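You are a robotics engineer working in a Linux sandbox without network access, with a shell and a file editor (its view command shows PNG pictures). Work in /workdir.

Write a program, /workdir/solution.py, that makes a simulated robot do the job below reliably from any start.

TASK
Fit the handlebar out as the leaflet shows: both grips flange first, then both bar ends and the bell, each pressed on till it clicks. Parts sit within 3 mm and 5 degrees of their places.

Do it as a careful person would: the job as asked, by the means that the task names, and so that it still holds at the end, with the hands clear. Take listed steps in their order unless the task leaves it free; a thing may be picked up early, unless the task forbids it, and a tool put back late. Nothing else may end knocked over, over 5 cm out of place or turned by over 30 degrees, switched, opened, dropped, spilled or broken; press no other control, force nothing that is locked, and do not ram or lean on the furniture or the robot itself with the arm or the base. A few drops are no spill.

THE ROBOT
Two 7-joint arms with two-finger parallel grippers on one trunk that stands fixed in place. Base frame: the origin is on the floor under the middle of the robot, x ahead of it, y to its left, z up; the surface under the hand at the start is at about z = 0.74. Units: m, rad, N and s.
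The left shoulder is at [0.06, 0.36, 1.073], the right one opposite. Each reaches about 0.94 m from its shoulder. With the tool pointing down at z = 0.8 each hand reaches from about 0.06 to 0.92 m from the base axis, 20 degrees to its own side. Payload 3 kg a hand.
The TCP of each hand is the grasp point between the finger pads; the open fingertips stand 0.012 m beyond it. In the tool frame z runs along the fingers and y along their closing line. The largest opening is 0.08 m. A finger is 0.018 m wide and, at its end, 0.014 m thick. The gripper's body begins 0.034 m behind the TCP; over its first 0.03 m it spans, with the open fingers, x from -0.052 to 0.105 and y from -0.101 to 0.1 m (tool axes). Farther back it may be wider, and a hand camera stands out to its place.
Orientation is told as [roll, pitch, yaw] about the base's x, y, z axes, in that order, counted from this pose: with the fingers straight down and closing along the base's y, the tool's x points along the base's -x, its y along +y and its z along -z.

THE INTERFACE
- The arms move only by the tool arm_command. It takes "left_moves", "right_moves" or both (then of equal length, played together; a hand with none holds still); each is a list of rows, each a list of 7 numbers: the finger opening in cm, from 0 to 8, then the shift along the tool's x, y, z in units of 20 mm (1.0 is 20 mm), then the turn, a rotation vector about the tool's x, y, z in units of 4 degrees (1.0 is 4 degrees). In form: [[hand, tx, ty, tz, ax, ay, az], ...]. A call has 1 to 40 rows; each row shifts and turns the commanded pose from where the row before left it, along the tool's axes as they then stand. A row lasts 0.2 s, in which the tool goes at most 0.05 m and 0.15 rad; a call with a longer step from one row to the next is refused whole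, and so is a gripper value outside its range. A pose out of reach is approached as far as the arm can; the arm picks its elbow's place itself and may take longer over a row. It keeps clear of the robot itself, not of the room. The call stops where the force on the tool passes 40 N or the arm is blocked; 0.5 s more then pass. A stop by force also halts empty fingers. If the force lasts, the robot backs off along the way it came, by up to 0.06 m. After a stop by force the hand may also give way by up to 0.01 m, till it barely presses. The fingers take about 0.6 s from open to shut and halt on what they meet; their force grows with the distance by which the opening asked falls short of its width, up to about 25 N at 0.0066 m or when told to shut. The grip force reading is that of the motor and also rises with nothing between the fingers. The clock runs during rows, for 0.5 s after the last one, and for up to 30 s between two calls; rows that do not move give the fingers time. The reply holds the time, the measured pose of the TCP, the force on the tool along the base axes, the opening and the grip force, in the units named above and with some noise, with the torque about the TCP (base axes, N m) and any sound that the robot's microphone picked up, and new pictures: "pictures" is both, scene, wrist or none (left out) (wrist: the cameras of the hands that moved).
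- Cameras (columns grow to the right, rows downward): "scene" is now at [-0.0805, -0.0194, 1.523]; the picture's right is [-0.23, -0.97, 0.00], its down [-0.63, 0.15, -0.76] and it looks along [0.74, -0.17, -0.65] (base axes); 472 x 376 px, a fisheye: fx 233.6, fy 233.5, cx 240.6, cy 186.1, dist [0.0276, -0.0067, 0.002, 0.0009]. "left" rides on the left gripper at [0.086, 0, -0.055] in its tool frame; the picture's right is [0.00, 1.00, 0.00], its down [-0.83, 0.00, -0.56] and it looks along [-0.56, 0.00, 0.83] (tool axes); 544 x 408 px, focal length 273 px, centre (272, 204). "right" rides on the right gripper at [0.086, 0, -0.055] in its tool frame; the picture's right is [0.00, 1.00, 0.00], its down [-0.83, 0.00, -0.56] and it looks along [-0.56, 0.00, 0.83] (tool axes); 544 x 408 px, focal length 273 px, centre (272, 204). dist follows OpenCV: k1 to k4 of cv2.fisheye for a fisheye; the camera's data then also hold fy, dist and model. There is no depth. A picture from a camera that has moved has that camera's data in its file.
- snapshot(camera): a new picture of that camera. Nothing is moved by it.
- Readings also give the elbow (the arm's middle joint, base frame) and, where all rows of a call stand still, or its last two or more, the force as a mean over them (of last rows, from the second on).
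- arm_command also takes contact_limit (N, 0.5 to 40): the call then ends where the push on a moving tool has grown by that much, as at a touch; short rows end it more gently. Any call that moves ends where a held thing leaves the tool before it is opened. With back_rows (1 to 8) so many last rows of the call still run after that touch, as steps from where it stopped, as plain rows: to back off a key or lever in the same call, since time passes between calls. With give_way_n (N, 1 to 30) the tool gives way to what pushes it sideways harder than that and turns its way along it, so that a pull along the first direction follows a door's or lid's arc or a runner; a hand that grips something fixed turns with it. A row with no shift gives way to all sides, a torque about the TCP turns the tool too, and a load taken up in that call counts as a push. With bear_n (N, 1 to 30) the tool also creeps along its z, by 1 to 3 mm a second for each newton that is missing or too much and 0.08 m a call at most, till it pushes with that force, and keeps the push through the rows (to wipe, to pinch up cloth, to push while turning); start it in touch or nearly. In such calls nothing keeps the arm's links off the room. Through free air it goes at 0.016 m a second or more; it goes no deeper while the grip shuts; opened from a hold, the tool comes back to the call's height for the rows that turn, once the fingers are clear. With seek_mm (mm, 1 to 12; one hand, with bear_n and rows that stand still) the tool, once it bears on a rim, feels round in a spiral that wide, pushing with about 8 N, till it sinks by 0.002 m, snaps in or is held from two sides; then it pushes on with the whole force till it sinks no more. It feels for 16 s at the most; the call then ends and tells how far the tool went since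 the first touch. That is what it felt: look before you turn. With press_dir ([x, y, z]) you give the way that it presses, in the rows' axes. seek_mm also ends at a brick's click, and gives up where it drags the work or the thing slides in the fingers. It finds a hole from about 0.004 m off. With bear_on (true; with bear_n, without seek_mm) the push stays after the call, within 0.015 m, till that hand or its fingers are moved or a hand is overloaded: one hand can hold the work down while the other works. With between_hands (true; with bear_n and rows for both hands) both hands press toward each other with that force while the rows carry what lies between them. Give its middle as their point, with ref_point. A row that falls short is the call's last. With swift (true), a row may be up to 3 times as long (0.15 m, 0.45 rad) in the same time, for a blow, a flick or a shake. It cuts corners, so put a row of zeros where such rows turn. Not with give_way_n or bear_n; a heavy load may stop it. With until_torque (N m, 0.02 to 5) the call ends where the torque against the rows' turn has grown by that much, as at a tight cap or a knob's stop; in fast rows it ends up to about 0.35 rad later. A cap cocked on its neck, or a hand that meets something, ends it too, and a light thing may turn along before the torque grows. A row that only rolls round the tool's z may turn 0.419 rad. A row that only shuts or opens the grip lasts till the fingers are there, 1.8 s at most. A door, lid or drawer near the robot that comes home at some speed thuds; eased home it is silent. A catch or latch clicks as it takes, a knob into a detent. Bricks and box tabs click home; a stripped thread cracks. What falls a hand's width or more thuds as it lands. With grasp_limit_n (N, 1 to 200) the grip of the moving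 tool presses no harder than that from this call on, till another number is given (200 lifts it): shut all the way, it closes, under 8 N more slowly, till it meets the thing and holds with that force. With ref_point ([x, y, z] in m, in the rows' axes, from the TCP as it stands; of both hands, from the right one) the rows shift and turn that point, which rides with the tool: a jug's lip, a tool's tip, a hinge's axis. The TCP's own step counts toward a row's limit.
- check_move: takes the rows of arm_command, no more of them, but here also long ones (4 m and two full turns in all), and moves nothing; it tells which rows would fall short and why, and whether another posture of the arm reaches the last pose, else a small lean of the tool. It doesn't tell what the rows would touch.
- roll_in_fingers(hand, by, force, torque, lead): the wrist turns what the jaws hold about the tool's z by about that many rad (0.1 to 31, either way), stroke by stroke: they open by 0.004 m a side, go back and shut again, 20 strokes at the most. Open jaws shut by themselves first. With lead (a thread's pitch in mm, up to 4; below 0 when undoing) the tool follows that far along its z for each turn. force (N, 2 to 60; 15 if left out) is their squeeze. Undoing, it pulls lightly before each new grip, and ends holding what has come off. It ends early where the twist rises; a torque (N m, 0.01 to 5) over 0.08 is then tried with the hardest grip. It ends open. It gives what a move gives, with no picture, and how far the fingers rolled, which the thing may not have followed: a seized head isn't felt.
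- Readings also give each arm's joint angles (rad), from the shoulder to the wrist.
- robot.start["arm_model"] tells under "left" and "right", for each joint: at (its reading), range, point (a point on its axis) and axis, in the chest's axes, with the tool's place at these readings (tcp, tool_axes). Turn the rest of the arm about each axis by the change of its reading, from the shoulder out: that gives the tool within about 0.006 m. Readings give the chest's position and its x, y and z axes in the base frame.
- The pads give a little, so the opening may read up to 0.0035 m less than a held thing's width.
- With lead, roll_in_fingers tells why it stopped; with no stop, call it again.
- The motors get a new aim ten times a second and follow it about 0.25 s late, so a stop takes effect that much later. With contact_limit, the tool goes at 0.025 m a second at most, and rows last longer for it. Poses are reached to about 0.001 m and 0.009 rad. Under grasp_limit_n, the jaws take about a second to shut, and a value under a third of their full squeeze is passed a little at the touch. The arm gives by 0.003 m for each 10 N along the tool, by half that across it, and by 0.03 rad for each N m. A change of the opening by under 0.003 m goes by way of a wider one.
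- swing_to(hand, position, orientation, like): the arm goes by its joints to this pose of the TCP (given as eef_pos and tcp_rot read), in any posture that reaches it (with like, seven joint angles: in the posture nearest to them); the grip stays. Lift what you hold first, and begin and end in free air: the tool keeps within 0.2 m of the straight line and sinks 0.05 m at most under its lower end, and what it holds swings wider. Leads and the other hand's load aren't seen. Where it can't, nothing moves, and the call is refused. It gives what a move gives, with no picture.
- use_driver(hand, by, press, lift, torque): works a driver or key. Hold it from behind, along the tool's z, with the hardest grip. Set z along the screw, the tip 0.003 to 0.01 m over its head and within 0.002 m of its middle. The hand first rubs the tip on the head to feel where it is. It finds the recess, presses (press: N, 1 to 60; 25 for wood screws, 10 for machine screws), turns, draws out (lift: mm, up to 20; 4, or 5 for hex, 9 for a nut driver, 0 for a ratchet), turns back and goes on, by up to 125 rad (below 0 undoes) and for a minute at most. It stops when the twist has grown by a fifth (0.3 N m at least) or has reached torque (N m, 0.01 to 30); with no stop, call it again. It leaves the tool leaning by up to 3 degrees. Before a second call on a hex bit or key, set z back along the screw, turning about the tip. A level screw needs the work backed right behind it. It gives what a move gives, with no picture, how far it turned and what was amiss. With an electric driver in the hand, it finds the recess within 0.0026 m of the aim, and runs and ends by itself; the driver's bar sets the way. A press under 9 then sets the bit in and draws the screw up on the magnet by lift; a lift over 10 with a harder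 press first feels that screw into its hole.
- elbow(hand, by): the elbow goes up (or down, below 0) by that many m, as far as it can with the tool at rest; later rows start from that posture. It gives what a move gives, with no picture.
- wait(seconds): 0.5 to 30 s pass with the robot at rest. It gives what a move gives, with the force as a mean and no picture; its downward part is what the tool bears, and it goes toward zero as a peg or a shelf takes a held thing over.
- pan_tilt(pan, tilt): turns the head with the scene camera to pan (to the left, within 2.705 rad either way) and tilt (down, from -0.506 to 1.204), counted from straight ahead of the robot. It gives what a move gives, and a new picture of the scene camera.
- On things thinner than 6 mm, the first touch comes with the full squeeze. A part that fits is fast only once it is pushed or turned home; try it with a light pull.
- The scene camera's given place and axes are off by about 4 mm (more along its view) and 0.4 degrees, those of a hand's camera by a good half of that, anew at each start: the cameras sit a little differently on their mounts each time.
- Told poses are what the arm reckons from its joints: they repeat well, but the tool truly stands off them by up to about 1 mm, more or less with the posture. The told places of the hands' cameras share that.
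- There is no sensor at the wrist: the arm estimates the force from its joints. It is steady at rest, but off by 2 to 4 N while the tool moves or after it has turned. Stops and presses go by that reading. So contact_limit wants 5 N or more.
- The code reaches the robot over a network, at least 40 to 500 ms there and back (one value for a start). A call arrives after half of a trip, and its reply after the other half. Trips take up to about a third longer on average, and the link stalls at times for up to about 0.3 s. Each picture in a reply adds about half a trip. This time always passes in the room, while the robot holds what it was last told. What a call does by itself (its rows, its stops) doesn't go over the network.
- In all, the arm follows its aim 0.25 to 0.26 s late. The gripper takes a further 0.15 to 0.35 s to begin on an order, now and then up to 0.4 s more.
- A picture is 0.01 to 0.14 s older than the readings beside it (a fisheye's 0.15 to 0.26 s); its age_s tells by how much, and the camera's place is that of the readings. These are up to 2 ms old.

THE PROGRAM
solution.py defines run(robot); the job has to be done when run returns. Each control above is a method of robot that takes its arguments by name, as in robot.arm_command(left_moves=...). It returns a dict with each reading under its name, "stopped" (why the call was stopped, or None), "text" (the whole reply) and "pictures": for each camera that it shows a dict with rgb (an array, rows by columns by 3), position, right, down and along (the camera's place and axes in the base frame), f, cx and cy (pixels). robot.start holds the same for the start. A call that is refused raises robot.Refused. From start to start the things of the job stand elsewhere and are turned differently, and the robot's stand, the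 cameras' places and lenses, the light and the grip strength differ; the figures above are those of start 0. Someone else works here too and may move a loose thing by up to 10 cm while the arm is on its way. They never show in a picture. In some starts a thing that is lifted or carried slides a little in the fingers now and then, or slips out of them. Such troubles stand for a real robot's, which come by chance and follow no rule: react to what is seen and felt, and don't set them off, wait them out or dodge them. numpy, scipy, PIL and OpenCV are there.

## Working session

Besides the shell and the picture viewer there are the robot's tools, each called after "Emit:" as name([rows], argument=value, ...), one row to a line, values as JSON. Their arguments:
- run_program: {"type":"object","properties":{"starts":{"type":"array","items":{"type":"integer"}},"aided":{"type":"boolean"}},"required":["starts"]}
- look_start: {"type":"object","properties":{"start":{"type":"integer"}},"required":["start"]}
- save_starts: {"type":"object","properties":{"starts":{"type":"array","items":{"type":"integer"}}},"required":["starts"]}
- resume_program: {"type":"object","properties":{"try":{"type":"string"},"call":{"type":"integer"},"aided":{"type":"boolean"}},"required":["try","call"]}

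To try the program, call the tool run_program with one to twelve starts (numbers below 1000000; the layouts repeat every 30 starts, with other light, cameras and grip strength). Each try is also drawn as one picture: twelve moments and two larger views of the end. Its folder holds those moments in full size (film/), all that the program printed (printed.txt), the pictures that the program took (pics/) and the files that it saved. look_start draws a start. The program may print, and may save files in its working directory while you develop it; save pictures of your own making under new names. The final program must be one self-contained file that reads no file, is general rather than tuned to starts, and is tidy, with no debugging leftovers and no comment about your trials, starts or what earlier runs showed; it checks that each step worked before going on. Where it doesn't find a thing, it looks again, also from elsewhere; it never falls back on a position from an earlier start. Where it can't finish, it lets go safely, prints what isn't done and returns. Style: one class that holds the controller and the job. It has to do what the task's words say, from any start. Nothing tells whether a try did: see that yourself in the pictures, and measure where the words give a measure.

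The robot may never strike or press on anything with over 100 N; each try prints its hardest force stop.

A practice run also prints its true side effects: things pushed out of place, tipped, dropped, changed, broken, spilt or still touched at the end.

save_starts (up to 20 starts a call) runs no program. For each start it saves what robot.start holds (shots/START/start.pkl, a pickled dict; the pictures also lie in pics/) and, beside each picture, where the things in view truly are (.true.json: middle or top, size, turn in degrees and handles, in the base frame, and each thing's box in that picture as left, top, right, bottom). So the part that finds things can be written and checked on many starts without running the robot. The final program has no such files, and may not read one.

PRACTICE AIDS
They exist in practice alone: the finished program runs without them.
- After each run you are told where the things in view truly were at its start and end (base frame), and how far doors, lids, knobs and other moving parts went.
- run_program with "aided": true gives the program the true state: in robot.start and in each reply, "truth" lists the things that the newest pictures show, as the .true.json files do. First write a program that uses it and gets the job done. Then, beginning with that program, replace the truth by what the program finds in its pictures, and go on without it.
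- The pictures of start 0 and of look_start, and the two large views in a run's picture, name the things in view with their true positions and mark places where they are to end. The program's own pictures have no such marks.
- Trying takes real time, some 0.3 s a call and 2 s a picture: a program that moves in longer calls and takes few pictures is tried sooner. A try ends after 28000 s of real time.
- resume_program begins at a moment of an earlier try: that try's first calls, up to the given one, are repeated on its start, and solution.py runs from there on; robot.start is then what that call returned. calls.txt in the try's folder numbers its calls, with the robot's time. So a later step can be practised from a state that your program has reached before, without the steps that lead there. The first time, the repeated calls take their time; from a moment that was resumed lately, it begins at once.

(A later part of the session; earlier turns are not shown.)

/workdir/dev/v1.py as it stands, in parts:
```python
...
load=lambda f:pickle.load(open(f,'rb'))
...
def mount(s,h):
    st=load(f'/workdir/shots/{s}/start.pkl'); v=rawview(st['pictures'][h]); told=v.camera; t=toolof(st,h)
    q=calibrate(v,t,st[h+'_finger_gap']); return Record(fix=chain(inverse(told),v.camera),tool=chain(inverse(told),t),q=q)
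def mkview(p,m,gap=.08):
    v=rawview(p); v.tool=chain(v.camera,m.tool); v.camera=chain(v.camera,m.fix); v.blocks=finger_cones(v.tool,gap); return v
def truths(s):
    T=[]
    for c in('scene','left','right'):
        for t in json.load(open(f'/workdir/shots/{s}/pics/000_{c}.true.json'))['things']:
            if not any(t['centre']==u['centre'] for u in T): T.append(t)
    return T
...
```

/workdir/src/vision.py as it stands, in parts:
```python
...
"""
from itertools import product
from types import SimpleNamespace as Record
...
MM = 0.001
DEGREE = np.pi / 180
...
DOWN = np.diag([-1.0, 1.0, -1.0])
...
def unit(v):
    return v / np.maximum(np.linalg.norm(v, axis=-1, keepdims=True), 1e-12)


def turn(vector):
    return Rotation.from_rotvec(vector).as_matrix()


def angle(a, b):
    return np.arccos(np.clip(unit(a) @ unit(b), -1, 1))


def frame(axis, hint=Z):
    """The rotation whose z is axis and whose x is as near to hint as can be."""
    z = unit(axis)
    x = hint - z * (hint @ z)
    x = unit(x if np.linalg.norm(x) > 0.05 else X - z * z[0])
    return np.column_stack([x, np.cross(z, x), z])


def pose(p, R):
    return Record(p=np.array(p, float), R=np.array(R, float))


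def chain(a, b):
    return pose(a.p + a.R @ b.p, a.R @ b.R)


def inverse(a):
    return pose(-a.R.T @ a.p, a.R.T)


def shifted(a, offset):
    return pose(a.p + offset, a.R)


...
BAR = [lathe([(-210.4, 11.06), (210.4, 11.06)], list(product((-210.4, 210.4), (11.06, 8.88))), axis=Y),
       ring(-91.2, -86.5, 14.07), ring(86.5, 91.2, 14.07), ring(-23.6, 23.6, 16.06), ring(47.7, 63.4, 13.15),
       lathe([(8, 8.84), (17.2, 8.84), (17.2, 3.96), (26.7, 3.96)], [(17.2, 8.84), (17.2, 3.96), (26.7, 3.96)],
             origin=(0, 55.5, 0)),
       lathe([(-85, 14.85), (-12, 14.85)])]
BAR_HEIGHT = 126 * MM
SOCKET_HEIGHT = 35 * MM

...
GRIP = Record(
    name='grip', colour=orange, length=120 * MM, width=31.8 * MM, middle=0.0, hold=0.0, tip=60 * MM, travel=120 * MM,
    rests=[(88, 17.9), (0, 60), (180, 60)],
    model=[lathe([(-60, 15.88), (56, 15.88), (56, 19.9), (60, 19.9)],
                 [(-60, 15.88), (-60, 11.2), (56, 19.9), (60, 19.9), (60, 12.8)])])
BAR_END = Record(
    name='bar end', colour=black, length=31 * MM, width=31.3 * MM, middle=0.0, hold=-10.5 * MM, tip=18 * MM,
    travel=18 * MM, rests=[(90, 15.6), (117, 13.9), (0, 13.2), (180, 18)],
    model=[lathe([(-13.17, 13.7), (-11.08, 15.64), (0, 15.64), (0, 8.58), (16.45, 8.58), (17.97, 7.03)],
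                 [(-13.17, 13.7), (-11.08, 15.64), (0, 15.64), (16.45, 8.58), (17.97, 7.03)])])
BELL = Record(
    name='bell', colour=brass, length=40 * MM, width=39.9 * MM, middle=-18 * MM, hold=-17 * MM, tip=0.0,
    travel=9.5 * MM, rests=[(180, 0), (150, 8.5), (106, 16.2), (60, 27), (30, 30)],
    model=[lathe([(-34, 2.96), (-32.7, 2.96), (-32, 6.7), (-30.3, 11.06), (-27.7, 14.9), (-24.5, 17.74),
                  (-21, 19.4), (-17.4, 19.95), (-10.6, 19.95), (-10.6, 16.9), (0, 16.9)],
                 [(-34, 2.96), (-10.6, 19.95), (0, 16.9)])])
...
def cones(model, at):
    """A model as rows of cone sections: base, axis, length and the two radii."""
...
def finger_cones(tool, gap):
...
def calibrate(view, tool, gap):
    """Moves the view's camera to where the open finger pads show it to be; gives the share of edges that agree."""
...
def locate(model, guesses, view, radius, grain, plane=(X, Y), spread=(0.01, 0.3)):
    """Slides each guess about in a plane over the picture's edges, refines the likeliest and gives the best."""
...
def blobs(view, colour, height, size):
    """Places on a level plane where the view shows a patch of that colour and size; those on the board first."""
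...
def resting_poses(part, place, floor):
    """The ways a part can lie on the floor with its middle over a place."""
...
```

```bash
cd /workdir/dev; sed -i 's/SOCKET_HEIGHT = 35/SOCKET_HEIGHT = 20/' ../src/vision.py; cat > t8.py <<'EOF'
from v1 import *
for s in range(int(sys.argv[1]),int(sys.argv[2])):
    st=load(f'/workdir/shots/{s}/start.pkl'); T=truths(s)
    c=np.mean([t['centre'] for t in T if 'grip' in t['name']],0)+[.14,0,.103]
    for h in('left','right'):
        m=mount(s,h); v=mkview(st['pictures'][h],m); v.blocks=np.vstack([v.blocks,cones(BAR,pose(c,np.eye(3)))])
        for part in(GRIP,BAR_END,BELL):
            t0=time.time(); out=[]; C=np.array([t['centre'] for t in T if part.name in t['name']])
            for b in blobs(v,part.colour,.752+18*MM,part.length)[:4]:
                f=locate(part.model,resting_poses(part,b,.752),v,part.length/3,part.length/30+.5*MM)
                e=f.p+part.middle*f.R[:,2]-C; e=e[np.linalg.norm(e,axis=1).argmin()]*1000; a=f.R[:,2]
                out.append(f"[{f.score:.2f} {e.round().astype(int)} t{angle(a,Z)/DEGREE:.0f} y{np.arctan2(a[1],a[0])/DEGREE:.0f}]" if np.linalg.norm(e)<40 else f"(F {f.score:.2f} z{f.p[2]:.3f})")
            print(s,h[0],part.name,f'{time.time()-t0:.1f}s',*out)
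EOF
export OMP_NUM_THREADS=1 OPENBLAS_NUM_THREADS=1; python t8.py 0 7 > ../tmp/a.txt & python t8.py 20 27 > ../tmp/b.txt; wait; cat ../tmp/a.txt ../tmp/b.txt | sort -k3,4 -s
```

```text
0 l bar end 0.6s [0.79 [ 2  4 -7] t90 y-90] (F 0.56 z0.765) (F 0.40 z0.766) (F 0.32 z0.769)
0 r bar end 0.5s [0.77 [ 0 -4 -7] t89 y90] (F 0.39 z0.768) (F 0.50 z0.767) (F 0.35 z0.765)
1 l bar end 0.5s [0.70 [ 2  4 -9] t90 y-90] (F 0.47 z0.770) (F 0.42 z0.768) (F 0.40 z0.768)
1 r bar end 0.5s (F 0.37 z0.768) (F 0.33 z0.767) (F 0.38 z0.768) (F 0.57 z0.765)
2 l bar end 0.6s [0.78 [-1  6 -6] t89 y-89] (F 0.42 z0.769) (F 0.56 z0.768) (F 0.58 z0.771)
2 r bar end 0.6s [0.74 [ 2 -5 -9] t89 y89] (F 0.45 z0.770) (F 0.53 z0.767) (F 0.40 z0.771)
3 l bar end 0.5s [0.78 [ 1  4 -9] t89 y-90] (F 0.38 z0.769) (F 0.34 z0.767) (F 0.36 z0.766)
3 r bar end 0.5s [0.67 [ 0 -3 -9] t88 y89] (F 0.62 z0.770) (F 0.49 z0.768) (F 0.41 z0.766)
4 l bar end 0.5s (F 0.46 z0.766) [0.72 [ 3  4 -6] t88 y-90] (F 0.51 z0.766) (F 0.45 z0.766)
4 r bar end 0.5s [0.67 [ 1 -5 -7] t90 y90] (F 0.53 z0.767) (F 0.36 z0.766) (F 0.29 z0.766)
5 l bar end 0.5s (F 0.39 z0.767) [0.79 [ 6 -1 -9] t127 y3] (F 0.47 z0.766) (F 0.40 z0.773)
5 r bar end 0.5s [0.81 [ -1  -8 -10] t90 y89] (F 0.39 z0.766) [0.54 [  2 -13  -5] t178 y-48] (F 0.29 z0.767)
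6 l bar end 0.5s [0.75 [ 2  3 -7] t89 y-89] (F 0.54 z0.767) (F 0.38 z0.766) (F 0.50 z0.768)
6 r bar end 0.5s (F 0.59 z0.767) [0.83 [-1 -4 -4] t90 y90] (F 0.45 z0.767) (F 0.44 z0.769)
20 l bar end 0.5s [0.69 [ 5  5 -6] t87 y-89] (F 0.37 z0.767) (F 0.57 z0.765) (F 0.35 z0.768)
20 r bar end 0.5s [0.79 [ 4 -5 -6] t89 y90] (F 0.57 z0.767) (F 0.38 z0.765) (F 0.41 z0.771)
21 l bar end 0.5s [0.65 [ 2  4 -8] t89 y-90] (F 0.56 z0.765) (F 0.44 z0.767) (F 0.39 z0.767)
21 r bar end 0.5s [0.57 [  2  -3 -10] t124 y78] (F 0.33 z0.767) (F 0.43 z0.768) (F 0.35 z0.767)
22 l bar end 0.5s [0.67 [ 3  4 -9] t89 y-90] (F 0.58 z0.769) (F 0.67 z0.771) (F 0.34 z0.770)
22 r bar end 0.6s [0.66 [ 5 -2 -7] t124 y62] (F 0.44 z0.766) (F 0.36 z0.764) (F 0.37 z0.768)
23 l bar end 0.5s [0.57 [ 2  4 -7] t87 y-89] (F 0.61 z0.764) (F 0.41 z0.764) (F 0.46 z0.770)
23 r bar end 0.5s [0.83 [ 3 -4 -7] t90 y90] (F 0.39 z0.766) (F 0.53 z0.771) (F 0.41 z0.768)
24 l bar end 0.5s [0.66 [ 0  2 -8] t88 y-90] (F 0.50 z0.770) (F 0.36 z0.766) (F 0.45 z0.767)
24 r bar end 0.5s [0.79 [ 1 -6 -9] t89 y89] (F 0.52 z0.767) (F 0.49 z0.772) (F 0.53 z0.766)
25 l bar end 0.5s [0.70 [ 4  4 -8] t88 y-90] (F 0.55 z0.766) (F 0.33 z0.767) (F 0.45 z0.769)
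25 r bar end 0.5s [0.80 [ 5 -6 -8] t91 y89] (F 0.37 z0.768) (F 0.41 z0.765) (F 0.39 z0.765)
26 l bar end 0.5s [0.76 [ 2  5 -9] t90 y-89] (F 0.41 z0.767) (F 0.49 z0.772) (F 0.39 z0.765)
26 r bar end 0.5s [0.75 [-1 -4 -3] t90 y90] (F 0.42 z0.770) (F 0.42 z0.764) (F 0.41 z0.772)
3 r bell 0.2s (F 0.45 z0.767)
20 r bell 0.2s [0.86 [-5 -9 10] t143 y56]
22 l bell 0.2s [0.77 [-9 -2  5] t55 y72]
22 r bell 0.2s [0.81 [-7 -4  8] t142 y27]
25 r bell 0.2s [0.87 [-6 -3  7] t152 y16]
20 l bell 0.4s [0.78 [-1  6  6] t150 y-68] (F 0.38 z0.763)
21 r bell 0.4s [0.71 [ -3 -11   9] t141 y93] (F 0.45 z0.768)
23 r bell 0.4s (F 0.36 z0.780) (F 0.46 z0.780)
24 r bell 0.4s [0.80 [-5 -6  7] t147 y57] (F 0.48 z0.781)
4 r bell 0.5s [0.95 [ -6 -11   7] t147 y69] (F 0.42 z0.767) (F 0.44 z0.761)
6 l bell 0.5s [0.72 [-7 -3  8] t154 y39] (F 0.39 z0.768) (F 0.59 z0.768)
25 l bell 0.5s [0.72 [-3  7  7] t149 y-66] (F 0.67 z0.782) (F 0.48 z0.763)
21 l bell 0.6s [0.72 [0 7 6] t140 y-66] (F 0.42 z0.766) (F 0.64 z0.757)
23 l bell 0.6s [0.67 [-3  1  7] t177 y-152] (F 0.45 z0.777) (F 0.43 z0.767)
0 l bell 0.7s [0.87 [-2  4 10] t149 y-57] (F 0.68 z0.779) (F 0.66 z0.766) (F 0.52 z0.757)
0 r bell 0.7s [0.78 [-2  2  0] t178 y-134] (F 0.37 z0.782) (F 0.52 z0.782) (F 0.38 z0.771)
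1 l bell 0.7s [0.77 [-2 -3 -9] t18 y47] (F 0.48 z0.751) (F 0.48 z0.769) (F 0.53 z0.760)
1 r bell 0.7s (F 0.61 z0.769) (F 0.51 z0.763) (F 0.36 z0.762) (F 0.49 z0.782)
2 l bell 0.7s [0.76 [-5  9  7] t149 y-74] (F 0.34 z0.783) (F 0.00 z0.768) (F 0.44 z0.761)
2 r bell 0.7s [0.78 [-5 -6  8] t148 y61] (F 0.46 z0.763) (F 0.48 z0.770) (F 0.46 z0.779)
3 l bell 0.7s [0.71 [-4  4  7] t157 y-72] (F 0.55 z0.777) (F 0.37 z0.763) (F 0.52 z0.761)
4 l bell 0.7s [0.74 [-6 -1  8] t158 y-6] (F 0.55 z0.761) (F 0.44 z0.768) (F 0.46 z0.761)
5 l bell 0.7s [0.71 [-6 -4 -8] t32 y30] (F 0.57 z0.750) (F 0.64 z0.757) (F 0.37 z0.784)
5 r bell 0.7s [0.71 [-8 -7  8] t146 y33] (F 0.59 z0.766) (F 0.46 z0.768) (F 0.34 z0.781)
24 l bell 0.7s [0.68 [-7 -2 -7] t25 y29] (F 0.60 z0.760) (F 0.37 z0.780) (F 0.49 z0.761)
26 r bell 0.7s [0.80 [ 1  3 -2] t179 y-95] (F 0.43 z0.778) (F 0.41 z0.769) (F 0.45 z0.763)
6 r bell 0.8s (F 0.37 z0.779) (F 0.41 z0.772) (F 0.53 z0.767) (F 0.52 z0.766)
26 l bell 0.8s [0.79 [-1 -2 -8] t15 y58] (F 0.50 z0.768) (F 0.39 z0.762) (F 0.67 z0.766)
1 r grip 0.0s
3 r grip 0.2s [0.69 [  0   7 -16] t80 y90]
5 l grip 0.2s (F 0.70 z0.769)
6 r grip 0.2s [0.89 [-1  1 -2] t90 y90]
21 r grip 0.2s [0.83 [  3   6 -13] t82 y93]
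24 l grip 0.2s [0.73 [  0  -4 -10] t84 y-91]
26 l grip 0.2s [0.89 [ 2 -2 -8] t86 y-90]
1 l grip 0.3s [0.90 [ 1 -1 -3] t88 y-90] (F 0.75 z0.820)
4 l grip 0.3s [0.92 [ 2 -1 -5] t89 y-90] [0.77 [ 2 -4 -4] t91 y90]
0 l grip 0.4s [0.76 [ 1 -1 -3] t89 y-90] [0.65 [ 1  1 -4] t95 y-85]
2 l grip 0.4s [0.90 [ 0  1 -5] t89 y-90] [0.87 [ 2 -4 -7] t91 y90]
2 r grip 0.4s [0.68 [ 0  1 -2] t90 y90] [0.80 [  3  10 -10] t91 y-90]
3 l grip 0.4s [0.68 [-1 -2  0] t89 y-90] [0.80 [ 1 -8 -8] t91 y89]
6 l grip 0.4s [0.78 [ 1 -2 -4] t88 y-91] [0.85 [ 3 -7 -7] t91 y90]
20 l grip 0.4s [0.92 [ 3 -1 -2] t88 y-91] [0.83 [ 7 -7 -8] t90 y90]
20 r grip 0.4s [0.86 [ 3  1 -3] t89 y90] [0.90 [  7  10 -11] t90 y-90]
21 l grip 0.4s [0.85 [ 2  0 -2] t88 y-90] [0.77 [ 4 -8 -1] t97 y89]
22 l grip 0.4s [0.83 [ 2 -3 -6] t86 y-92] [0.62 [ 0 -7 -2] t97 y88]
22 r grip 0.4s [0.68 [1 2 1] t88 y91] [0.64 [ 6 11 -9] t92 y-89]
23 l grip 0.4s [0.70 [ 2 -1 -6] t87 y-92] [0.82 [  6  -7 -10] t91 y90]
23 r grip 0.4s [0.85 [ 2  6 -5] t91 y-90] [0.89 [ 2  2 -1] t90 y90]
24 r grip 0.4s [0.86 [ 0  1 -2] t91 y90] [0.86 [ 1  7 -7] t91 y-89]
25 l grip 0.4s [0.86 [ 3 -1 -5] t87 y-91] [0.75 [ 3 -4 -3] t91 y90]
25 r grip 0.4s [0.69 [ 1  1 -2] t91 y89] [0.81 [ 3  6 -6] t91 y-89]
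26 r grip 0.4s [0.78 [ 0  1 -3] t89 y90] (F 0.37 z0.769)
0 r grip 0.5s [0.73 [-1  1 -4] t89 y90] [0.90 [-4  0  2] t91 y-89] (F 0.91 z0.768)
4 r grip 0.5s [0.74 [ 1  1 -5] t89 y90] [0.82 [ 3  7 -7] t91 y-90] (F 0.32 z0.774)
5 r grip 0.6s [0.84 [-2 -1 -1] t92 y90] [0.70 [-1  3 -7] t91 y-90] (F 0.37 z0.767)
```

```bash
cd /workdir/src; cat > job.py <<'EOF'


# The hand and the arm

def hand_boxes(opening):
    """The hand as columns that reach up from a least height over the TCP: x range, y range, height (mm)."""
    y = opening / 2 / MM
    fingers = [(-10, 10, y, y + 14, -11), (-11, 11, y, y + 20, 10), (-11, 11, y, y + 28, 22)]
    mirrored = [(x0, x1, -y1, -y0, h) for x0, x1, y0, y1, h in fingers]
    body = [(-24, 24, -104, 104, 34), (-53, -24, -25, 25, 44), (24, 112, -20, 20, 48), (-46, 46, -46, 92, 100),
            (-55, 55, -55, 55, 140)]
    return np.array(fingers + mirrored + body) * MM


def clearance(tool, opening, obstacles, floor):
    """The least distance from the hand, or its way in along the fingers, to the obstacle points and the floor."""
    boxes = hand_boxes(opening)
    x, y, z = ((obstacles - tool.p) @ tool.R).T[:, :, None]
    apart = np.array([np.maximum(boxes[:, 0] - x, x - boxes[:, 1]), np.maximum(boxes[:, 2] - y, y - boxes[:, 3]),
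                      z + boxes[:, 4]])
    distance = np.linalg.norm(np.maximum(apart, 0), axis=0) + np.minimum(apart.max(0), 0)
    lowest = min((boxes[:, [i, j, 4]] * [1, 1, -1] @ tool.R[2]).min() for i in (0, 1) for j in (2, 3))
    return min(distance.min(), 3 * (tool.p[2] + lowest - floor))


def surface(model, at):
    """Points spread over the surface of a model."""
    points = []
    for row in cones(model, at):
        axes, (length, r0, r1) = frame(row[3:6]), row[6:]
        t, around = (grid.reshape(-1, 1) for grid in np.meshgrid(
            np.linspace(0, 1, 2 + int(length / (8 * MM))), np.arange(12) * np.pi / 6))
        out = np.cos(around) * X + np.sin(around) * Y
        points.append(row[:3] + ((r0 + t * (r1 - r0)) * out + t * length * Z) @ axes.T)
    return np.vstack(points)


def block(at, size):
    """Points spread through an upright box that stands on a pose."""
    x, y, z = (np.linspace(-0.5, 0.5, 2 + int(side / 8)) * side * MM for side in size)
    return at.p + np.array(list(product(x, y, z - z[0]))) @ at.R.T


def shoulder(side):
    return np.array([0.06, 0.36 * side, 1.073])


def stretch(side, tool):
    """The distance from the shoulder to the wrist."""
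    arm = tool.p - 0.207 * tool.R[:, 2] - shoulder(side)
    return np.linalg.norm(arm - 0.088 * unit(arm - tool.R[:, 2] * (arm @ tool.R[:, 2])))


def heading(side, tool):
    """The tool's yaw, counted the way round that the last joint allows, and how far it is off mid-range."""
    R, arm = tool.R @ DOWN, tool.p - shoulder(side)
    middle = np.arctan2(arm[1], arm[0]) - side * 42 * DEGREE
    off = (np.arctan2(R[1, 0] - R[0, 1], R[0, 0] + R[1, 1]) - middle + np.pi) % (2 * np.pi) - np.pi
    return middle + off, off


def awkwardness(side, tool):
    """A cost for a tool pose: little for an upright hand in easy reach, infinite for one that can't be had."""
    lean, reach, twist = angle(tool.R[:, 2], -Z), stretch(side, tool), abs(heading(side, tool)[1])
    if lean > 50 * DEGREE or not 0.25 < reach < 0.708 or twist > 168 * DEGREE:
        return np.inf
    return (lean / (20 * DEGREE)) ** 2 + (twist / (130 * DEGREE)) ** 4 + (max(reach - 0.67, 0) / 0.025) ** 2


def route(side, start, goal, stride):
    """The poses of even steps from start to goal."""
    yaws = [heading(side, at)[0] for at in (start, goal)]
    leans = [turn(-yaw * Z) @ at.R for yaw, at in zip(yaws, (start, goal))]
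    change = Rotation.from_matrix(leans[1] @ leans[0].T).as_rotvec()
    count = 1 + int(max(np.linalg.norm(goal.p - start.p) / stride - 0.01,
                        (abs(yaws[1] - yaws[0]) + np.linalg.norm(change)) / 0.13))
    return [pose(start.p + t * (goal.p - start.p),
                 turn((yaws[0] + t * (yaws[1] - yaws[0])) * Z) @ turn(t * change) @ leans[0])
            for t in np.arange(1, count + 1) / count]


def backed(tool, distance):
    return shifted(tool, -distance * tool.R[:, 2])


def tool_for(target, held, closing):
    """The tool pose that brings a held part onto the target, with the fingers closing along about that line."""
    R = frame(target.R[:, 2], closing) @ frame(held.R[:, 2], Y).T
    return pose(target.p - R @ held.p, R)


def tools_round(target, held):
    """The tool poses all round the target's axis that bring a held part onto it."""
    axes = frame(target.R[:, 2])
    return [tool_for(target, held, axes @ [np.sin(swing), np.cos(swing), 0]) for swing in np.arange(36) * np.pi / 18]


def site(name, part, place, axis):
    return Record(name=name, part=part, seat=pose(np.array(place) * MM, frame(axis)), done=False)


class Setback(Exception):
    """A step did not work out."""


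class Fitter:
    """Controls both arms and does the job."""

    def __init__(self, robot):
        self.robot, self.reading = robot, robot.start
        self.hands = [Record(name=name, side=side, opening=0.08, part=None, held=None, mount=None)
                      for name, side in (('left', 1), ('right', -1))]
        for hand in self.hands:
            hand.aim = self.tool(hand)
        self.sites = [site('left grip', GRIP, (0, 150.4, 0), -Y), site('right grip', GRIP, (0, -150.4, 0), Y),
                      site('left bar end', BAR_END, (0, 210.4, 0), -Y),
                      site('right bar end', BAR_END, (0, -210.4, 0), Y), site('bell', BELL, (0, 55.5, 17.2), -Z)]
        self.bar = None
        self.floor = 0.752
        self.loose = []
        self.fixtures = []
        self.clicked = False

    # Moving

    def tool(self, hand):
        R = Rotation.from_euler('xyz', self.reading[hand.name + '_tcp_rot']).as_matrix()
        return pose(self.reading[hand.name + '_eef_pos'], R @ DOWN)

    def gap(self, hand):
        return self.reading[hand.name + '_finger_gap']

    def force(self, hand):
        return np.array(self.reading[hand.name + '_wrist_force'])

    @staticmethod
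    def rows(hand, path):
        steps = [chain(inverse(a), b) for a, b in zip([hand.aim] + path, path)]
        return {hand.name + '_moves': [
            [100 * hand.opening, *(step.p / 0.02).tolist(),
             *(Rotation.from_matrix(step.R).as_rotvec() / (4 * DEGREE)).tolist()] for step in steps]}

    def move(self, hand, *goals, stride=0.03, rest=0, pictures='none', **limit):
        """Moves through the goals. With a contact_limit, tells whether it got there; any other stop is a setback."""
        path = [step for a, b in zip((hand.aim,) + goals, goals) for step in route(hand.side, a, b, stride)]
        path += [path[-1] if path else hand.aim] * rest
        while path:
            leg, path = path[:40], path[40:]
            self.reading = self.robot.arm_command(**self.rows(hand, leg), **limit,
                                                  pictures='none' if path else pictures)
            self.clicked |= bool(re.search(r'heard:.*(snap|click)', self.reading['text']))
            stopped, tool = self.reading['stopped'], self.tool(hand)
            hand.aim = tool if stopped or np.linalg.norm(tool.p - leg[-1].p) > 15 * MM else leg[-1]
            if hand.part and self.gap(hand) < 0.6 * hand.part.width:
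                raise Setback(f'the {hand.part.name} is not in the fingers')
            if stopped and limit:
                return False
            if stopped:
                raise Setback(f'the {hand.name} arm stopped: {stopped}')
        return True

    def settle(self, hand, goal):
        """Moves to a pose in free air and takes out what the arm still misses it by."""
        self.move(hand, goal, stride=0.015)
        for _ in range(3):
            miss = goal.p - self.tool(hand).p
            if np.linalg.norm(miss) < 1.1 * MM:
                break
            self.move(hand, shifted(hand.aim, 0.7 * miss))

    def set_fingers(self, hand, opening):
        hand.opening = opening
        self.move(hand, rest=4)

    def aloft(self, tool):
        """The pose drawn back along the fingers till it is clear over the bar."""
        height = self.floor + BAR_HEIGHT + 75 * MM
        return backed(tool, max(height - tool.p[2], 0) / max(-tool.R[2, 2], 0.5))

    def travel(self, hand, goal, **options):
        """Goes up, across and down to the goal, with the other hand out of the way."""
        self.park(self.hands[hand is self.hands[0]])
        self.move(hand, self.aloft(hand.aim), self.aloft(goal), goal, **options)

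    def park(self, hand):
        goal = pose([0.4, 0.4 * hand.side, self.floor + 0.3], DOWN)
        if np.linalg.norm(hand.aim.p - goal.p) > 0.02:
            self.move(hand, self.aloft(hand.aim), goal)

    def reaches(self, hand, *goals):
        path = [step for a, b in zip((hand.aim,) + goals, goals) for step in route(hand.side, a, b, 0.3)[::-6][::-1]]
        return 'short' not in self.robot.check_move(**self.rows(hand, path))['text']

    # Seeing

    def view(self, hand):
        """The hand camera's picture in the last reading."""
        shot, tool = self.reading['pictures'][hand.name], self.tool(hand)
        camera = pose(shot['position'], np.column_stack([shot['right'], shot['down'], shot['along']]))
        view = Record(image=np.float32(shot['rgb']), camera=chain(camera, hand.mount) if hand.mount else camera,
                      f=shot['f'], centre=np.array([shot['cx'], shot['cy']]) - 0.5, tool=tool,
                      fingers=finger_cones(tool, self.gap(hand)))
        view.blocks = view.fingers
        return view

    def look(self, hand, *goals):
        self.move(hand, *goals, rest=1, pictures='wrist')
        return self.view(hand)

    def calibrate_camera(self, hand):
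        """Learns how the camera sits on its mount from where it sees the open fingers."""
        for nearer in (0, 0.1, 0.2):
            view = self.look(hand, pose([0.6 - nearer, 0.2 * hand.side, self.floor + 0.36], turn(0.25 * Y) @ DOWN))
            told = view.camera
            if calibrate(view, view.tool, self.gap(hand)) > 0.75:
                hand.mount = chain(inverse(told), view.camera)
                return view
        raise Setback(f'the {hand.name} camera does not show the fingers clearly')

    def assembly(self):
        """The model of the bar with the parts that are on it."""
        return BAR + [Record(profile=piece.profile, rims=piece.rims, at=chain(place.seat, piece.at))
                      for place in self.sites if place.done for piece in place.part.model]

    def find_bar(self, views):
        for view in views:
            for place in blobs(view, white, self.floor + SOCKET_HEIGHT, 55 * MM)[:3]:
                guesses = [pose(place + (BAR_HEIGHT - SOCKET_HEIGHT) * Z, turn(yaw * DEGREE * Z))
                           for yaw in range(-44, 45, 2)]
                found = locate(BAR, guesses, view, 36 * MM, 3 * MM, spread=(0.01, 0.05))
                if found.score > 0.6:
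                    fits = [refine(BAR, pose(found.p, found.R @ turn(yaw * Z)), [view], (0.01, 0.05), (2, 1.5))
                            for yaw in (0, np.pi)]
                    self.bar = max(fits, key=lambda fit: fit.score)
                    self.floor = self.bar.p[2] - BAR_HEIGHT
                    self.fixtures.append(block(shifted(self.bar, -BAR_HEIGHT * Z), (57, 57, 41)))
                    return
        raise Setback('the handlebar is not to be seen')

    def sightings(self, part, view, count):
        """The poses of loose parts of this kind that a view shows, the best first."""
        view.blocks = np.vstack([view.fingers, cones(self.assembly(), self.bar)])
        places = blobs(view, part.colour, self.floor + 18 * MM, part.length)
        local = (places - self.bar.p) @ self.bar.R
        places = places[(places[:, 0] < self.bar.p[0] + 0.15) & (abs(local[:, :2]).max(1) > 35 * MM)]
        fits = [self.resting_pose(part, place, view) for place in places[:count]]
        return sorted(fits, key=lambda fit: -fit.score)

    def resting_pose(self, part, place, view):
        guesses = resting_poses(part, place, self.floor + 2 * MM)
        return locate(part.model, guesses, view, part.length / 3, part.length / 30 + 0.5 * MM)

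    def survey(self, views):
        """Notes the loose parts that these views show."""
        self.loose = []
        for part, view in product((GRIP, BELL, BAR_END), views):
            for fit in self.sightings(part, view, 3):
                if fit.score > 0.5:
                    self.note(part, fit)

    def note(self, part, fit):
        same = [other for other in self.loose if other.part is part and np.linalg.norm(other.p - fit.p) < 30 * MM]
        self.loose = [other for other in self.loose if not any(other is one for one in same)]
        fit.part = part
        self.loose.append(fit)

    def overlook(self, hand, place, height, yaw=0.0):
        """A tool pose in reach from which the camera looks down on a place."""
        tool = pose([*place[:2], self.floor + height], turn(yaw * Z) @ DOWN)
        while stretch(hand.side, tool) > 0.69:
            tool = shifted(tool, 0.01 * unit((shoulder(hand.side) - tool.p) * [1, 1, 0]))
        return tool

    def find(self, place):
        """A close look at the loose part that is to go to a site."""
        part, seat = place.part, chain(self.bar, place.seat)
        for fresh in (False, True, True):
            if fresh:
                self.survey([self.look_from(hand, self.overlook(hand, self.bar.p + [-0.15, 0.2 * hand.side, 0], 0.35))
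                             for hand in self.hands])
            known = [other for other in self.loose if other.part is part]
            for other in sorted(known, key=lambda other: abs(other.p[1] - seat.p[1]) - other.score / 2):
                hand = self.hands[int(other.p[1] < min(self.bar.p[1], 0) - 0.03)]
                view = self.look_from(hand, self.overlook(hand, other.p, 0.205))
                self.loose = [thing for thing in self.loose if thing is not other]
                fits = [fit for fit in self.sightings(part, view, 3) if fit.score > 0.62]
                for fit in fits:
                    self.note(part, fit)
                if fits:
                    return min(fits, key=lambda fit: np.linalg.norm(fit.p - other.p) - fit.score / 2)
        raise Setback(f'no {part.name} is to be seen')

    def look_from(self, hand, tool):
        self.travel(hand, tool, rest=1, pictures='wrist')
        return self.view(hand)

    def see_held(self, hand, view):
        """Updates the pose of the part in the fingers; gives how far its tip was off from where it was thought."""
        part, before = hand.part, chain(view.tool, hand.held)
        view.blocks = view.fingers
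        fit = refine(part.model, before, [view], (0.005, 0.1))
        if fit.score < 0.6:
            guesses = [chain(view.tool, chain(pose([0, 0, 0], turn(pitch * DEGREE * Y)), hand.held))
                       for pitch in range(-40, 41, 4)]
            fit = locate(part.model, guesses, view, 15 * MM, 1.5 * MM, view.tool.R.T[[0, 2]], (0.005, 0.1))
        if fit.score < 0.5:
            raise Setback(f'the {part.name} is not seen clearly in the fingers')
        hand.held = chain(inverse(view.tool), fit)
        view.blocks = np.vstack([view.fingers, cones(part.model, fit)])
        return np.linalg.norm(fit.p - before.p + part.tip * (fit.R - before.R)[:, 2])

    def see_bar(self, views):
        """Updates the pose of the bar, which has some play in its socket."""
        model, foot = self.assembly(), pose(-0.11 * Z, np.eye(3))
        guesses = [chain(chain(self.bar, foot), chain(pose([0, 0, 0], turn(tilt * DEGREE * X)), inverse(foot)))
                   for tilt in np.arange(-4, 4.1, 0.5)]
        fits = [refine(model, guess, views, (0.005, 0.03)) for guess in
                (self.bar, locate(model, guesses, views[0], 9 * MM, 1.5 * MM, spread=(0.005, 0.03)))]
        fit = max(fits, key=lambda fit: fit.score)
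        if fit.score < 0.5:
            raise Setback('the handlebar is not seen clearly')
        self.bar = fit

    # Planning

    def obstacles(self, without=None):
        return np.vstack([surface(self.assembly(), self.bar), *self.fixtures,
                          *(surface(other.part.model, other) for other in self.loose if other is not without)])

    def best_tool(self, hand, target, held, opening, obstacles, run_up=0.0):
        """The easiest tool pose, and its cost, at which the part is on the target and the hand is clear."""
        best, least = None, np.inf
        options = [(max(awkwardness(hand.side, at) for at in (tool, shifted(tool, -run_up * target.R[:, 2]))), tool)
                   for tool in tools_round(target, held) if tool.R[2, 2] < -0.6]
        for cost, tool in sorted(options, key=lambda option: option[0]):
            if cost >= least:
                break
            room = clearance(tool, opening, obstacles, self.floor)
            cost += np.inf if room < -2 * MM else (max(10 * MM - room, 0) / (4 * MM)) ** 2
            if cost < least:
                best, least = tool, cost
        return best, least

    def plan(self, thing, place):
        """The hand and the grasp that best serve both to pick a part up and to press it on."""
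        part, seat = place.part, chain(self.bar, place.seat)
        around, opening = self.obstacles(thing), part.width + 12 * MM
        plans = []
        holds = part.hold + (np.array([0, -15, 15, -30, 30]) * MM if part is GRIP else np.zeros(1))
        for hand, hold, pitch in product(self.hands, holds, np.arange(-130, 131, 10) * DEGREE):
            R = turn(pitch * Y)
            held = pose(-hold * R[:, 2], R)
            grasp, cost = self.best_tool(hand, thing, held, opening, around)
            if grasp:
                tool, more = self.best_tool(hand, seat, held, opening, around, part.travel)
                if tool:
                    cost += more + abs(hold - part.hold) / (20 * MM)
                    plans.append(Record(hand=hand, held=held, grasp=grasp, tool=tool, opening=opening, cost=cost))
        for plan in sorted(plans, key=lambda plan: plan.cost)[:12]:
            lifted = self.aloft(plan.grasp)
            if self.reaches(plan.hand, lifted, plan.grasp, lifted, plan.tool):
                return plan
        raise Setback(f'there is no way to take hold of the {part.name}')

    # The steps of the job

    def pick(self, thing, plan):
        hand, part = plan.hand, thing.part
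        hand.opening = 0.08
        views = [self.look_from(hand, backed(plan.grasp, 45 * MM))]
        views[0].blocks = np.vstack([views[0].fingers, cones(self.assembly(), self.bar)])
        fit = locate(part.model, [thing], views[0], 9 * MM, 1.5 * MM)
        if fit.score < 0.55 or angle(fit.R[:, 2], thing.R[:, 2]) > 15 * DEGREE:
            raise Setback(f'the {part.name} does not lie as it did')
        grasp = tool_for(fit, plan.held, plan.grasp.R[:, 1])
        hand.opening = plan.opening
        self.move(hand, backed(grasp, 32 * MM), rest=2)
        if not self.move(hand, grasp, stride=4 * MM, contact_limit=8):
            raise Setback(f'the hand met something beside the {part.name}')
        views.append(self.look(hand))
        fit = refine(part.model, fit, views, (0.005, 0.1))
        if refine(part.model, fit, views[1:], (0.002, 0.03), (3, 2, 1.5)).score < 0.5:
            raise Setback(f'the {part.name} is not between the fingers')
        self.settle(hand, tool_for(fit, plan.held, grasp.R[:, 1]))
        self.set_fingers(hand, 0.0)
        if abs(self.gap(hand) - part.width + 1.5 * MM) > 4 * MM:
            raise Setback(f'the fingers did not shut on the {part.name}')
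        hand.part, hand.held = part, chain(inverse(self.tool(hand)), fit)
        self.loose = [other for other in self.loose if other is not thing]
        self.move(hand, backed(hand.aim, 30 * MM), stride=0.01)

    def line_up(self, hand, place, closing):
        """Sights the site from both sides and brings the part just short of it; gives the tool's pose at the seat."""
        part, views = hand.part, []
        seat = chain(self.bar, place.seat)
        tool, axis = tool_for(seat, hand.held, closing), seat.R[:, 2]
        focus = seat.p + (part.tip - part.travel + 35 * MM) * axis
        level = frame(-Z, tool.R[:, 0])
        for side in (-1, 1):
            over = pose(focus - level @ [25 * MM, side * 55 * MM, 0], tool.R)
            over.p[2] = tool.p[2] + 48 * MM
            while stretch(hand.side, over) > 0.705:
                over = shifted(over, 5 * MM * unit((shoulder(hand.side) - over.p) * [1, 1, 0]))
            views.append(self.look(hand, over) if views else self.look_from(hand, over))
            self.see_held(hand, views[-1])
        self.see_bar(views)
        seat = chain(self.bar, place.seat)
        short = -(part.travel + 7 * MM) * seat.R[:, 2]
        start = shifted(tool_for(seat, hand.held, closing), short)
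        self.move(hand, pose([*start.p[:2], hand.aim.p[2]], start.R), stride=0.02)
        for _ in range(4):
            tool = tool_for(seat, hand.held, closing)
            self.settle(hand, shifted(tool, short))
            if self.see_held(hand, self.look(hand)) < 0.7 * MM:
                return
        raise Setback(f'the {part.name} does not stay put in the fingers')

    def push(self, hand, place):
        """Pushes the part home along its axis; tells whether it clicked."""
        part, axis, start = hand.part, chain(self.bar, place.seat).R[:, 2], hand.aim
        self.clicked = False
        gone = 7 * MM + part.travel
        if self.move(hand, shifted(start, 13 * MM * axis), stride=1.5 * MM, contact_limit=7):
            self.move(hand, shifted(start, (gone - 3 * MM) * axis), stride=4 * MM, contact_limit=9)
        for _ in range(12):
            if self.clicked or -self.force(hand) @ axis > 14:
                break
            self.move(hand, shifted(hand.aim, 1.5 * MM * axis), rest=2)
        if not self.clicked:
            self.move(hand, start, stride=5 * MM)
        return self.clicked

    def let_go(self, hand):
        part, hand.part = hand.part, None
        self.move(hand, self.tool(hand))
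        self.set_fingers(hand, part.width + 20 * MM)
        self.move(hand, backed(hand.aim, 40 * MM), stride=0.01)

    def fit_part(self, place):
        thing = self.find(place)
        plan = self.plan(thing, place)
        self.pick(thing, plan)
        for _ in range(4):
            self.line_up(plan.hand, place, plan.tool.R[:, 1])
            if self.push(plan.hand, place):
                self.let_go(plan.hand)
                place.done = True
                return
        raise Setback(f'the {place.name} did not click')

    def run(self):
        views = [self.calibrate_camera(hand) for hand in self.hands]
        self.find_bar(views)
        self.survey(views)
        for place in self.sites:
            for _ in range(5):
                try:
                    self.fit_part(place)
                    break
                except Setback as setback:
                    print(f'{place.name}: {setback}')
                    for hand in self.hands:
                        hand.part, hand.opening = None, 0.08
            else:
                break
        for hand in self.hands:
            self.park(hand)
        print('not done:', [place.name for place in self.sites if not place.done])


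def run(robot):
    Fitter(robot).run()
EOF
sed -i 's/^from itertools import product/import re\nfrom itertools import product/' vision.py
cat > shim.py <<'EOF'


# ---- development shim
import pickle, time, traceback, sys
np.set_printoptions(precision=1, suppress=True, linewidth=220)
_print = print
def fmt(a):
    z = a.R[:, 2]
    return f"{a.p*1000} t{angle(z,Z)/DEGREE:.1f} y{np.arctan2(z[1],z[0])/DEGREE:.1f}" + (f" s{a.score:.2f}" if hasattr(a, 'score') else '')
class Spy:
    def __init__(s, robot): s._r = robot; s.start = robot.start; s.Refused = robot.Refused; s.n = 0; s.truth = robot.start.get('truth', [])
    def __getattr__(s, k):
        f = getattr(s._r, k)
        def call(**a):
            r = f(**a); s.n += 1
            if r.get('pictures'): s.truth = r.get('truth', [])
            if k == 'check_move':
                if 'short' in r['text']: print(f'#{s.n} check', r['text'][:150])
                return r
            hs = [h for h in ('left', 'right') if h + '_moves' in a or a.get('hand') == h]
            ex = [l for l in r['text'].split('\n') if not l.startswith(('left_', 'right_', 'chest', 'head ', 'time_s', 'pictures', 'left joints allow', 'right joints allow'))]
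            for h in hs:
                print(f"#{s.n} t{r['time_s']:.0f} {h[0]} n{len(a.get(h+'_moves',[]))}{' L%g'%a['contact_limit'] if 'contact_limit' in a else ''}{' pic' if r.get('pictures') else ''}", np.array(r[h + '_eef_pos']) * 1000, np.degrees(r[h + '_tcp_rot']), 'F', r[h + '_wrist_force'], f"g{r[h+'_finger_gap']*1000:.1f}", r['stopped'] or '', ex or '')
            return r
        return call
def traced(name, show):
    f = getattr(Fitter, name)
    def g(self, *a, **k):
        t = time.process_time()
        try: r = f(self, *a, **k)
        except Setback as e:
            if not hasattr(e, 'told'): e.told = 1; print(f'  !! {name}: {e}')
            raise
        m = show(self, r, *a)
        if m is not None: print(f'  = {name} ({time.process_time()-t:.1f}s)', m)
        return r
    setattr(Fitter, name, g)
def tr(self, *names):
    return ' | '.join(f"{t['name'].split()[-1]} {np.array(t['centre'])*1000} t{t['tilt']}" for t in self.robot.truth if any(n in t['name'] for n in names))
def keep(self, v, hand):
    pickle.dump(dict(rgb=v.image.astype(np.uint8), camera=v.camera, f=v.f, centre=v.centre, tool=v.tool, gap=self.gap(hand), hand=hand.name, bar=self.bar, held=hand.held if hand.part else None,
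                     part=hand.part and hand.part.name, done=[p.done for p in self.sites], floor=self.floor, truth=self.robot.truth), open(f'v{self.robot.n:03d}.pkl', 'wb'))
traced('view', lambda s, r, hand: keep(s, r, hand))
traced('find_bar', lambda s, r, *a: f'{s.bar.p*1000} {Rotation.from_matrix(s.bar.R).as_rotvec(degrees=True)} s{s.bar.score:.2f}')
traced('see_bar', lambda s, r, *a: f'{s.bar.p*1000} {Rotation.from_matrix(s.bar.R).as_rotvec(degrees=True)} s{s.bar.score:.2f} T {tr(s,"silver")}')
traced('survey', lambda s, r, *a: '; '.join(f'{t.part.name} {fmt(t)}' for t in s.loose))
traced('sightings', lambda s, r, part, v, n: f'{part.name}: ' + '; '.join(fmt(t) for t in r) + ' T ' + tr(s, part.name))
traced('find', lambda s, r, *a: fmt(r))
traced('plan', lambda s, r, *a: r and f'{r.hand.name} held {fmt(r.held)} cost {r.cost:.2f} grasp {fmt(r.grasp)} yaw {heading(r.hand.side,r.grasp)[0]/DEGREE:.0f} tool {fmt(r.tool)} yaw {heading(r.hand.side,r.tool)[0]/DEGREE:.0f}')
traced('see_held', lambda s, r, hand, v: f'{r*1000:.1f} {fmt(hand.held)} s{_last[0].score:.2f} world {fmt(chain(v.tool,hand.held))} T {tr(s,hand.part.name)}')
_refine, _last = refine, [None]
def refine(*a, **k):
    _last[0] = _refine(*a, **k); return _last[0]
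def run(robot):
    Fitter(Spy(robot)).run()
EOF
cat > ../mk.sh <<'EOF'
#!/bin/sh
cd /workdir/src
if [ "$1" = clean ]; then cat vision.py job.py > ../solution.py; else cat vision.py job.py shim.py > ../solution.py; fi
python -c "import ast;ast.parse(open('/workdir/solution.py').read())" && wc -l ../solution.py
EOF
chmod +x ../mk.sh; ../mk.sh
```

```text
887 ../solution.py
```

Emit:
run_program(starts=[0], aided=true)

```text
start 0: the program ran to its end; ended at 401 s after 229 calls; force stops 0; side effects: none; picture: runs/009_start0/film.png
truly, at the start (base frame, m): orange handlebar grip middle [0.486, 0.15, 0.775], turned -80.0 degrees; black bar end middle [0.486, 0.298, 0.775], turned -90.0 degrees; orange handlebar grip middle [0.486, -0.19, 0.775], turned -100.0 degrees; black bar end middle [0.486, -0.337, 0.775], turned -90.0 degrees; brass bell middle [0.417, 0.04, 0.768], turned 69.0 degrees; silver handlebar middle [0.626, -0.02, 0.828], turned -90.0 degrees; handlebar kit board middle [0.566, -0.02, 0.766], turned -90.0 degrees
truly, at the end (base frame, m): orange handlebar grip middle [0.625, 0.133, 0.877], turned 6.0 degrees; black bar end middle [0.625, 0.19, 0.877], turned 6.0 degrees; orange handlebar grip middle [0.623, -0.171, 0.877], turned 177.0 degrees; black bar end middle [0.622, -0.229, 0.877], turned 97.0 degrees; brass bell middle [0.415, 0.041, 0.768], turned 69.0 degrees; white axle bolt pack middle [0.546, 0.65, 0.751], turned -86.0 degrees
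, 2.1] g30.5  
#218 t375 r n3 [ 621.6 -244.2  879.9] [ -0.1 -20.7  89.1] F [2.0, -14.0, 2.4] g30.5  
#219 t376 r n3 [ 621.6 -240.7  880. ] [ -0.1 -20.6  89.3] F [2.4, -12.8, 4.0] g30.5  ['heard: snap']
#220 t377 r n1 [ 621.1 -241.1  878.6] [  0.1 -20.7  89.3] F [-0.4, -1.4, 1.2] g30.5  
#221 t379 r n4 [ 621.3 -241.2  878.4] [  0.  -20.7  89.4] F [-1.0, 1.5, 0.0] g51.5  
#222 t380 r n4 [ 620.5 -255.1  916.1] [  0.  -20.7  89.3] F [1.3, 2.3, 1.5] g51.5  
#223 t384 r n17 [ 399.7 -401.  1050.9] [ 0.1  0.  -0.1] F [1.4, 4.2, -4.4] g51.5  
#224 t389 l n16 pic [415.3  40.4 958.1] [-0.1  0.1 -0.2] F [-4.8, -1.2, 6.4] g80.1  
  = sightings (0.4s) bell: [411.6  41.9 782.2] t13.6 y137.1 s0.82; [780.6 475.5 763.5] t153.1 y86.2 s0.51 T bell [415.  41. 768.] t0
  = find (0.4s) [411.6  41.9 782.2] t13.6 y137.1 s0.82
  !! plan: there is no way to take hold of the bell
bell: there is no way to take hold of the bell
#225 t391 l n4 pic [412.3  43.4 957.9] [-0.1  0.1 -0.2] F [-4.0, -0.3, 7.3] g80.1  
  = sightings (0.4s) bell: [410.5  42.2 783.9] t16.9 y150.7 s0.79; [786.3 474.8 769.6] t111.2 y30.8 s0.67 T bell [415.  41. 768.] t0
  = find (0.4s) [410.5  42.2 783.9] t16.9 y150.7 s0.79
  !! plan: there is no way to take hold of the bell
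bell: there is no way to take hold of the bell
#226 t393 l n4 pic [411.4  43.7 958.1] [-0.1  0.  -0.2] F [-4.4, 0.7, 6.2] g80.1  
  = sightings (0.4s) bell: [410.6  42.2 783.7] t16.9 y151.0 s0.81; [773.2 460.2 786.4] t32.2 y-102.1 s0.54 T bell [415.  41. 768.] t0
  = find (0.4s) [410.6  42.2 783.7] t16.9 y151.0 s0.81
  !! plan: there is no way to take hold of the bell
bell: there is no way to take hold of the bell
#227 t395 l n4 pic [411.4  43.7 958.1] [-0.1  0.1 -0.2] F [-4.6, -0.2, 6.1] g80.1  
  = sightings (0.4s) bell: [411.9  42.2 780.2] t15.1 y139.1 s0.75; [774.5 462.  785.3] t31.1 y-107.6 s0.55 T bell [415.  41. 768.] t0
  = find (0.4s) [411.9  42.2 780.2] t15.1 y139.1 s0.75
  !! plan: there is no way to take hold of the bell
bell: there is no way to take hold of the bell
#228 t397 l n4 pic [412.4  43.4 958.2] [-0.1  0.1 -0.2] F [-5.3, -0.4, 7.7] g80.1  
  = sightings (0.4s) bell: [412.   42.1 782.3] t12.4 y124.9 s0.75; [785.4 467.4 771.3] t105.8 y65.7 s0.59 T bell [415.  41. 768.] t0
  = find (0.4s) [412.   42.1 782.3] t12.4 y124.9 s0.75
  !! plan: there is no way to take hold of the bell
bell: there is no way to take hold of the bell
#229 t401 l n14 [ 401.2  401.  1053.2] [-0.2  0.  -0.3] F [-4.2, -1.3, 5.4] g80.1  
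not done: ['bell']
```

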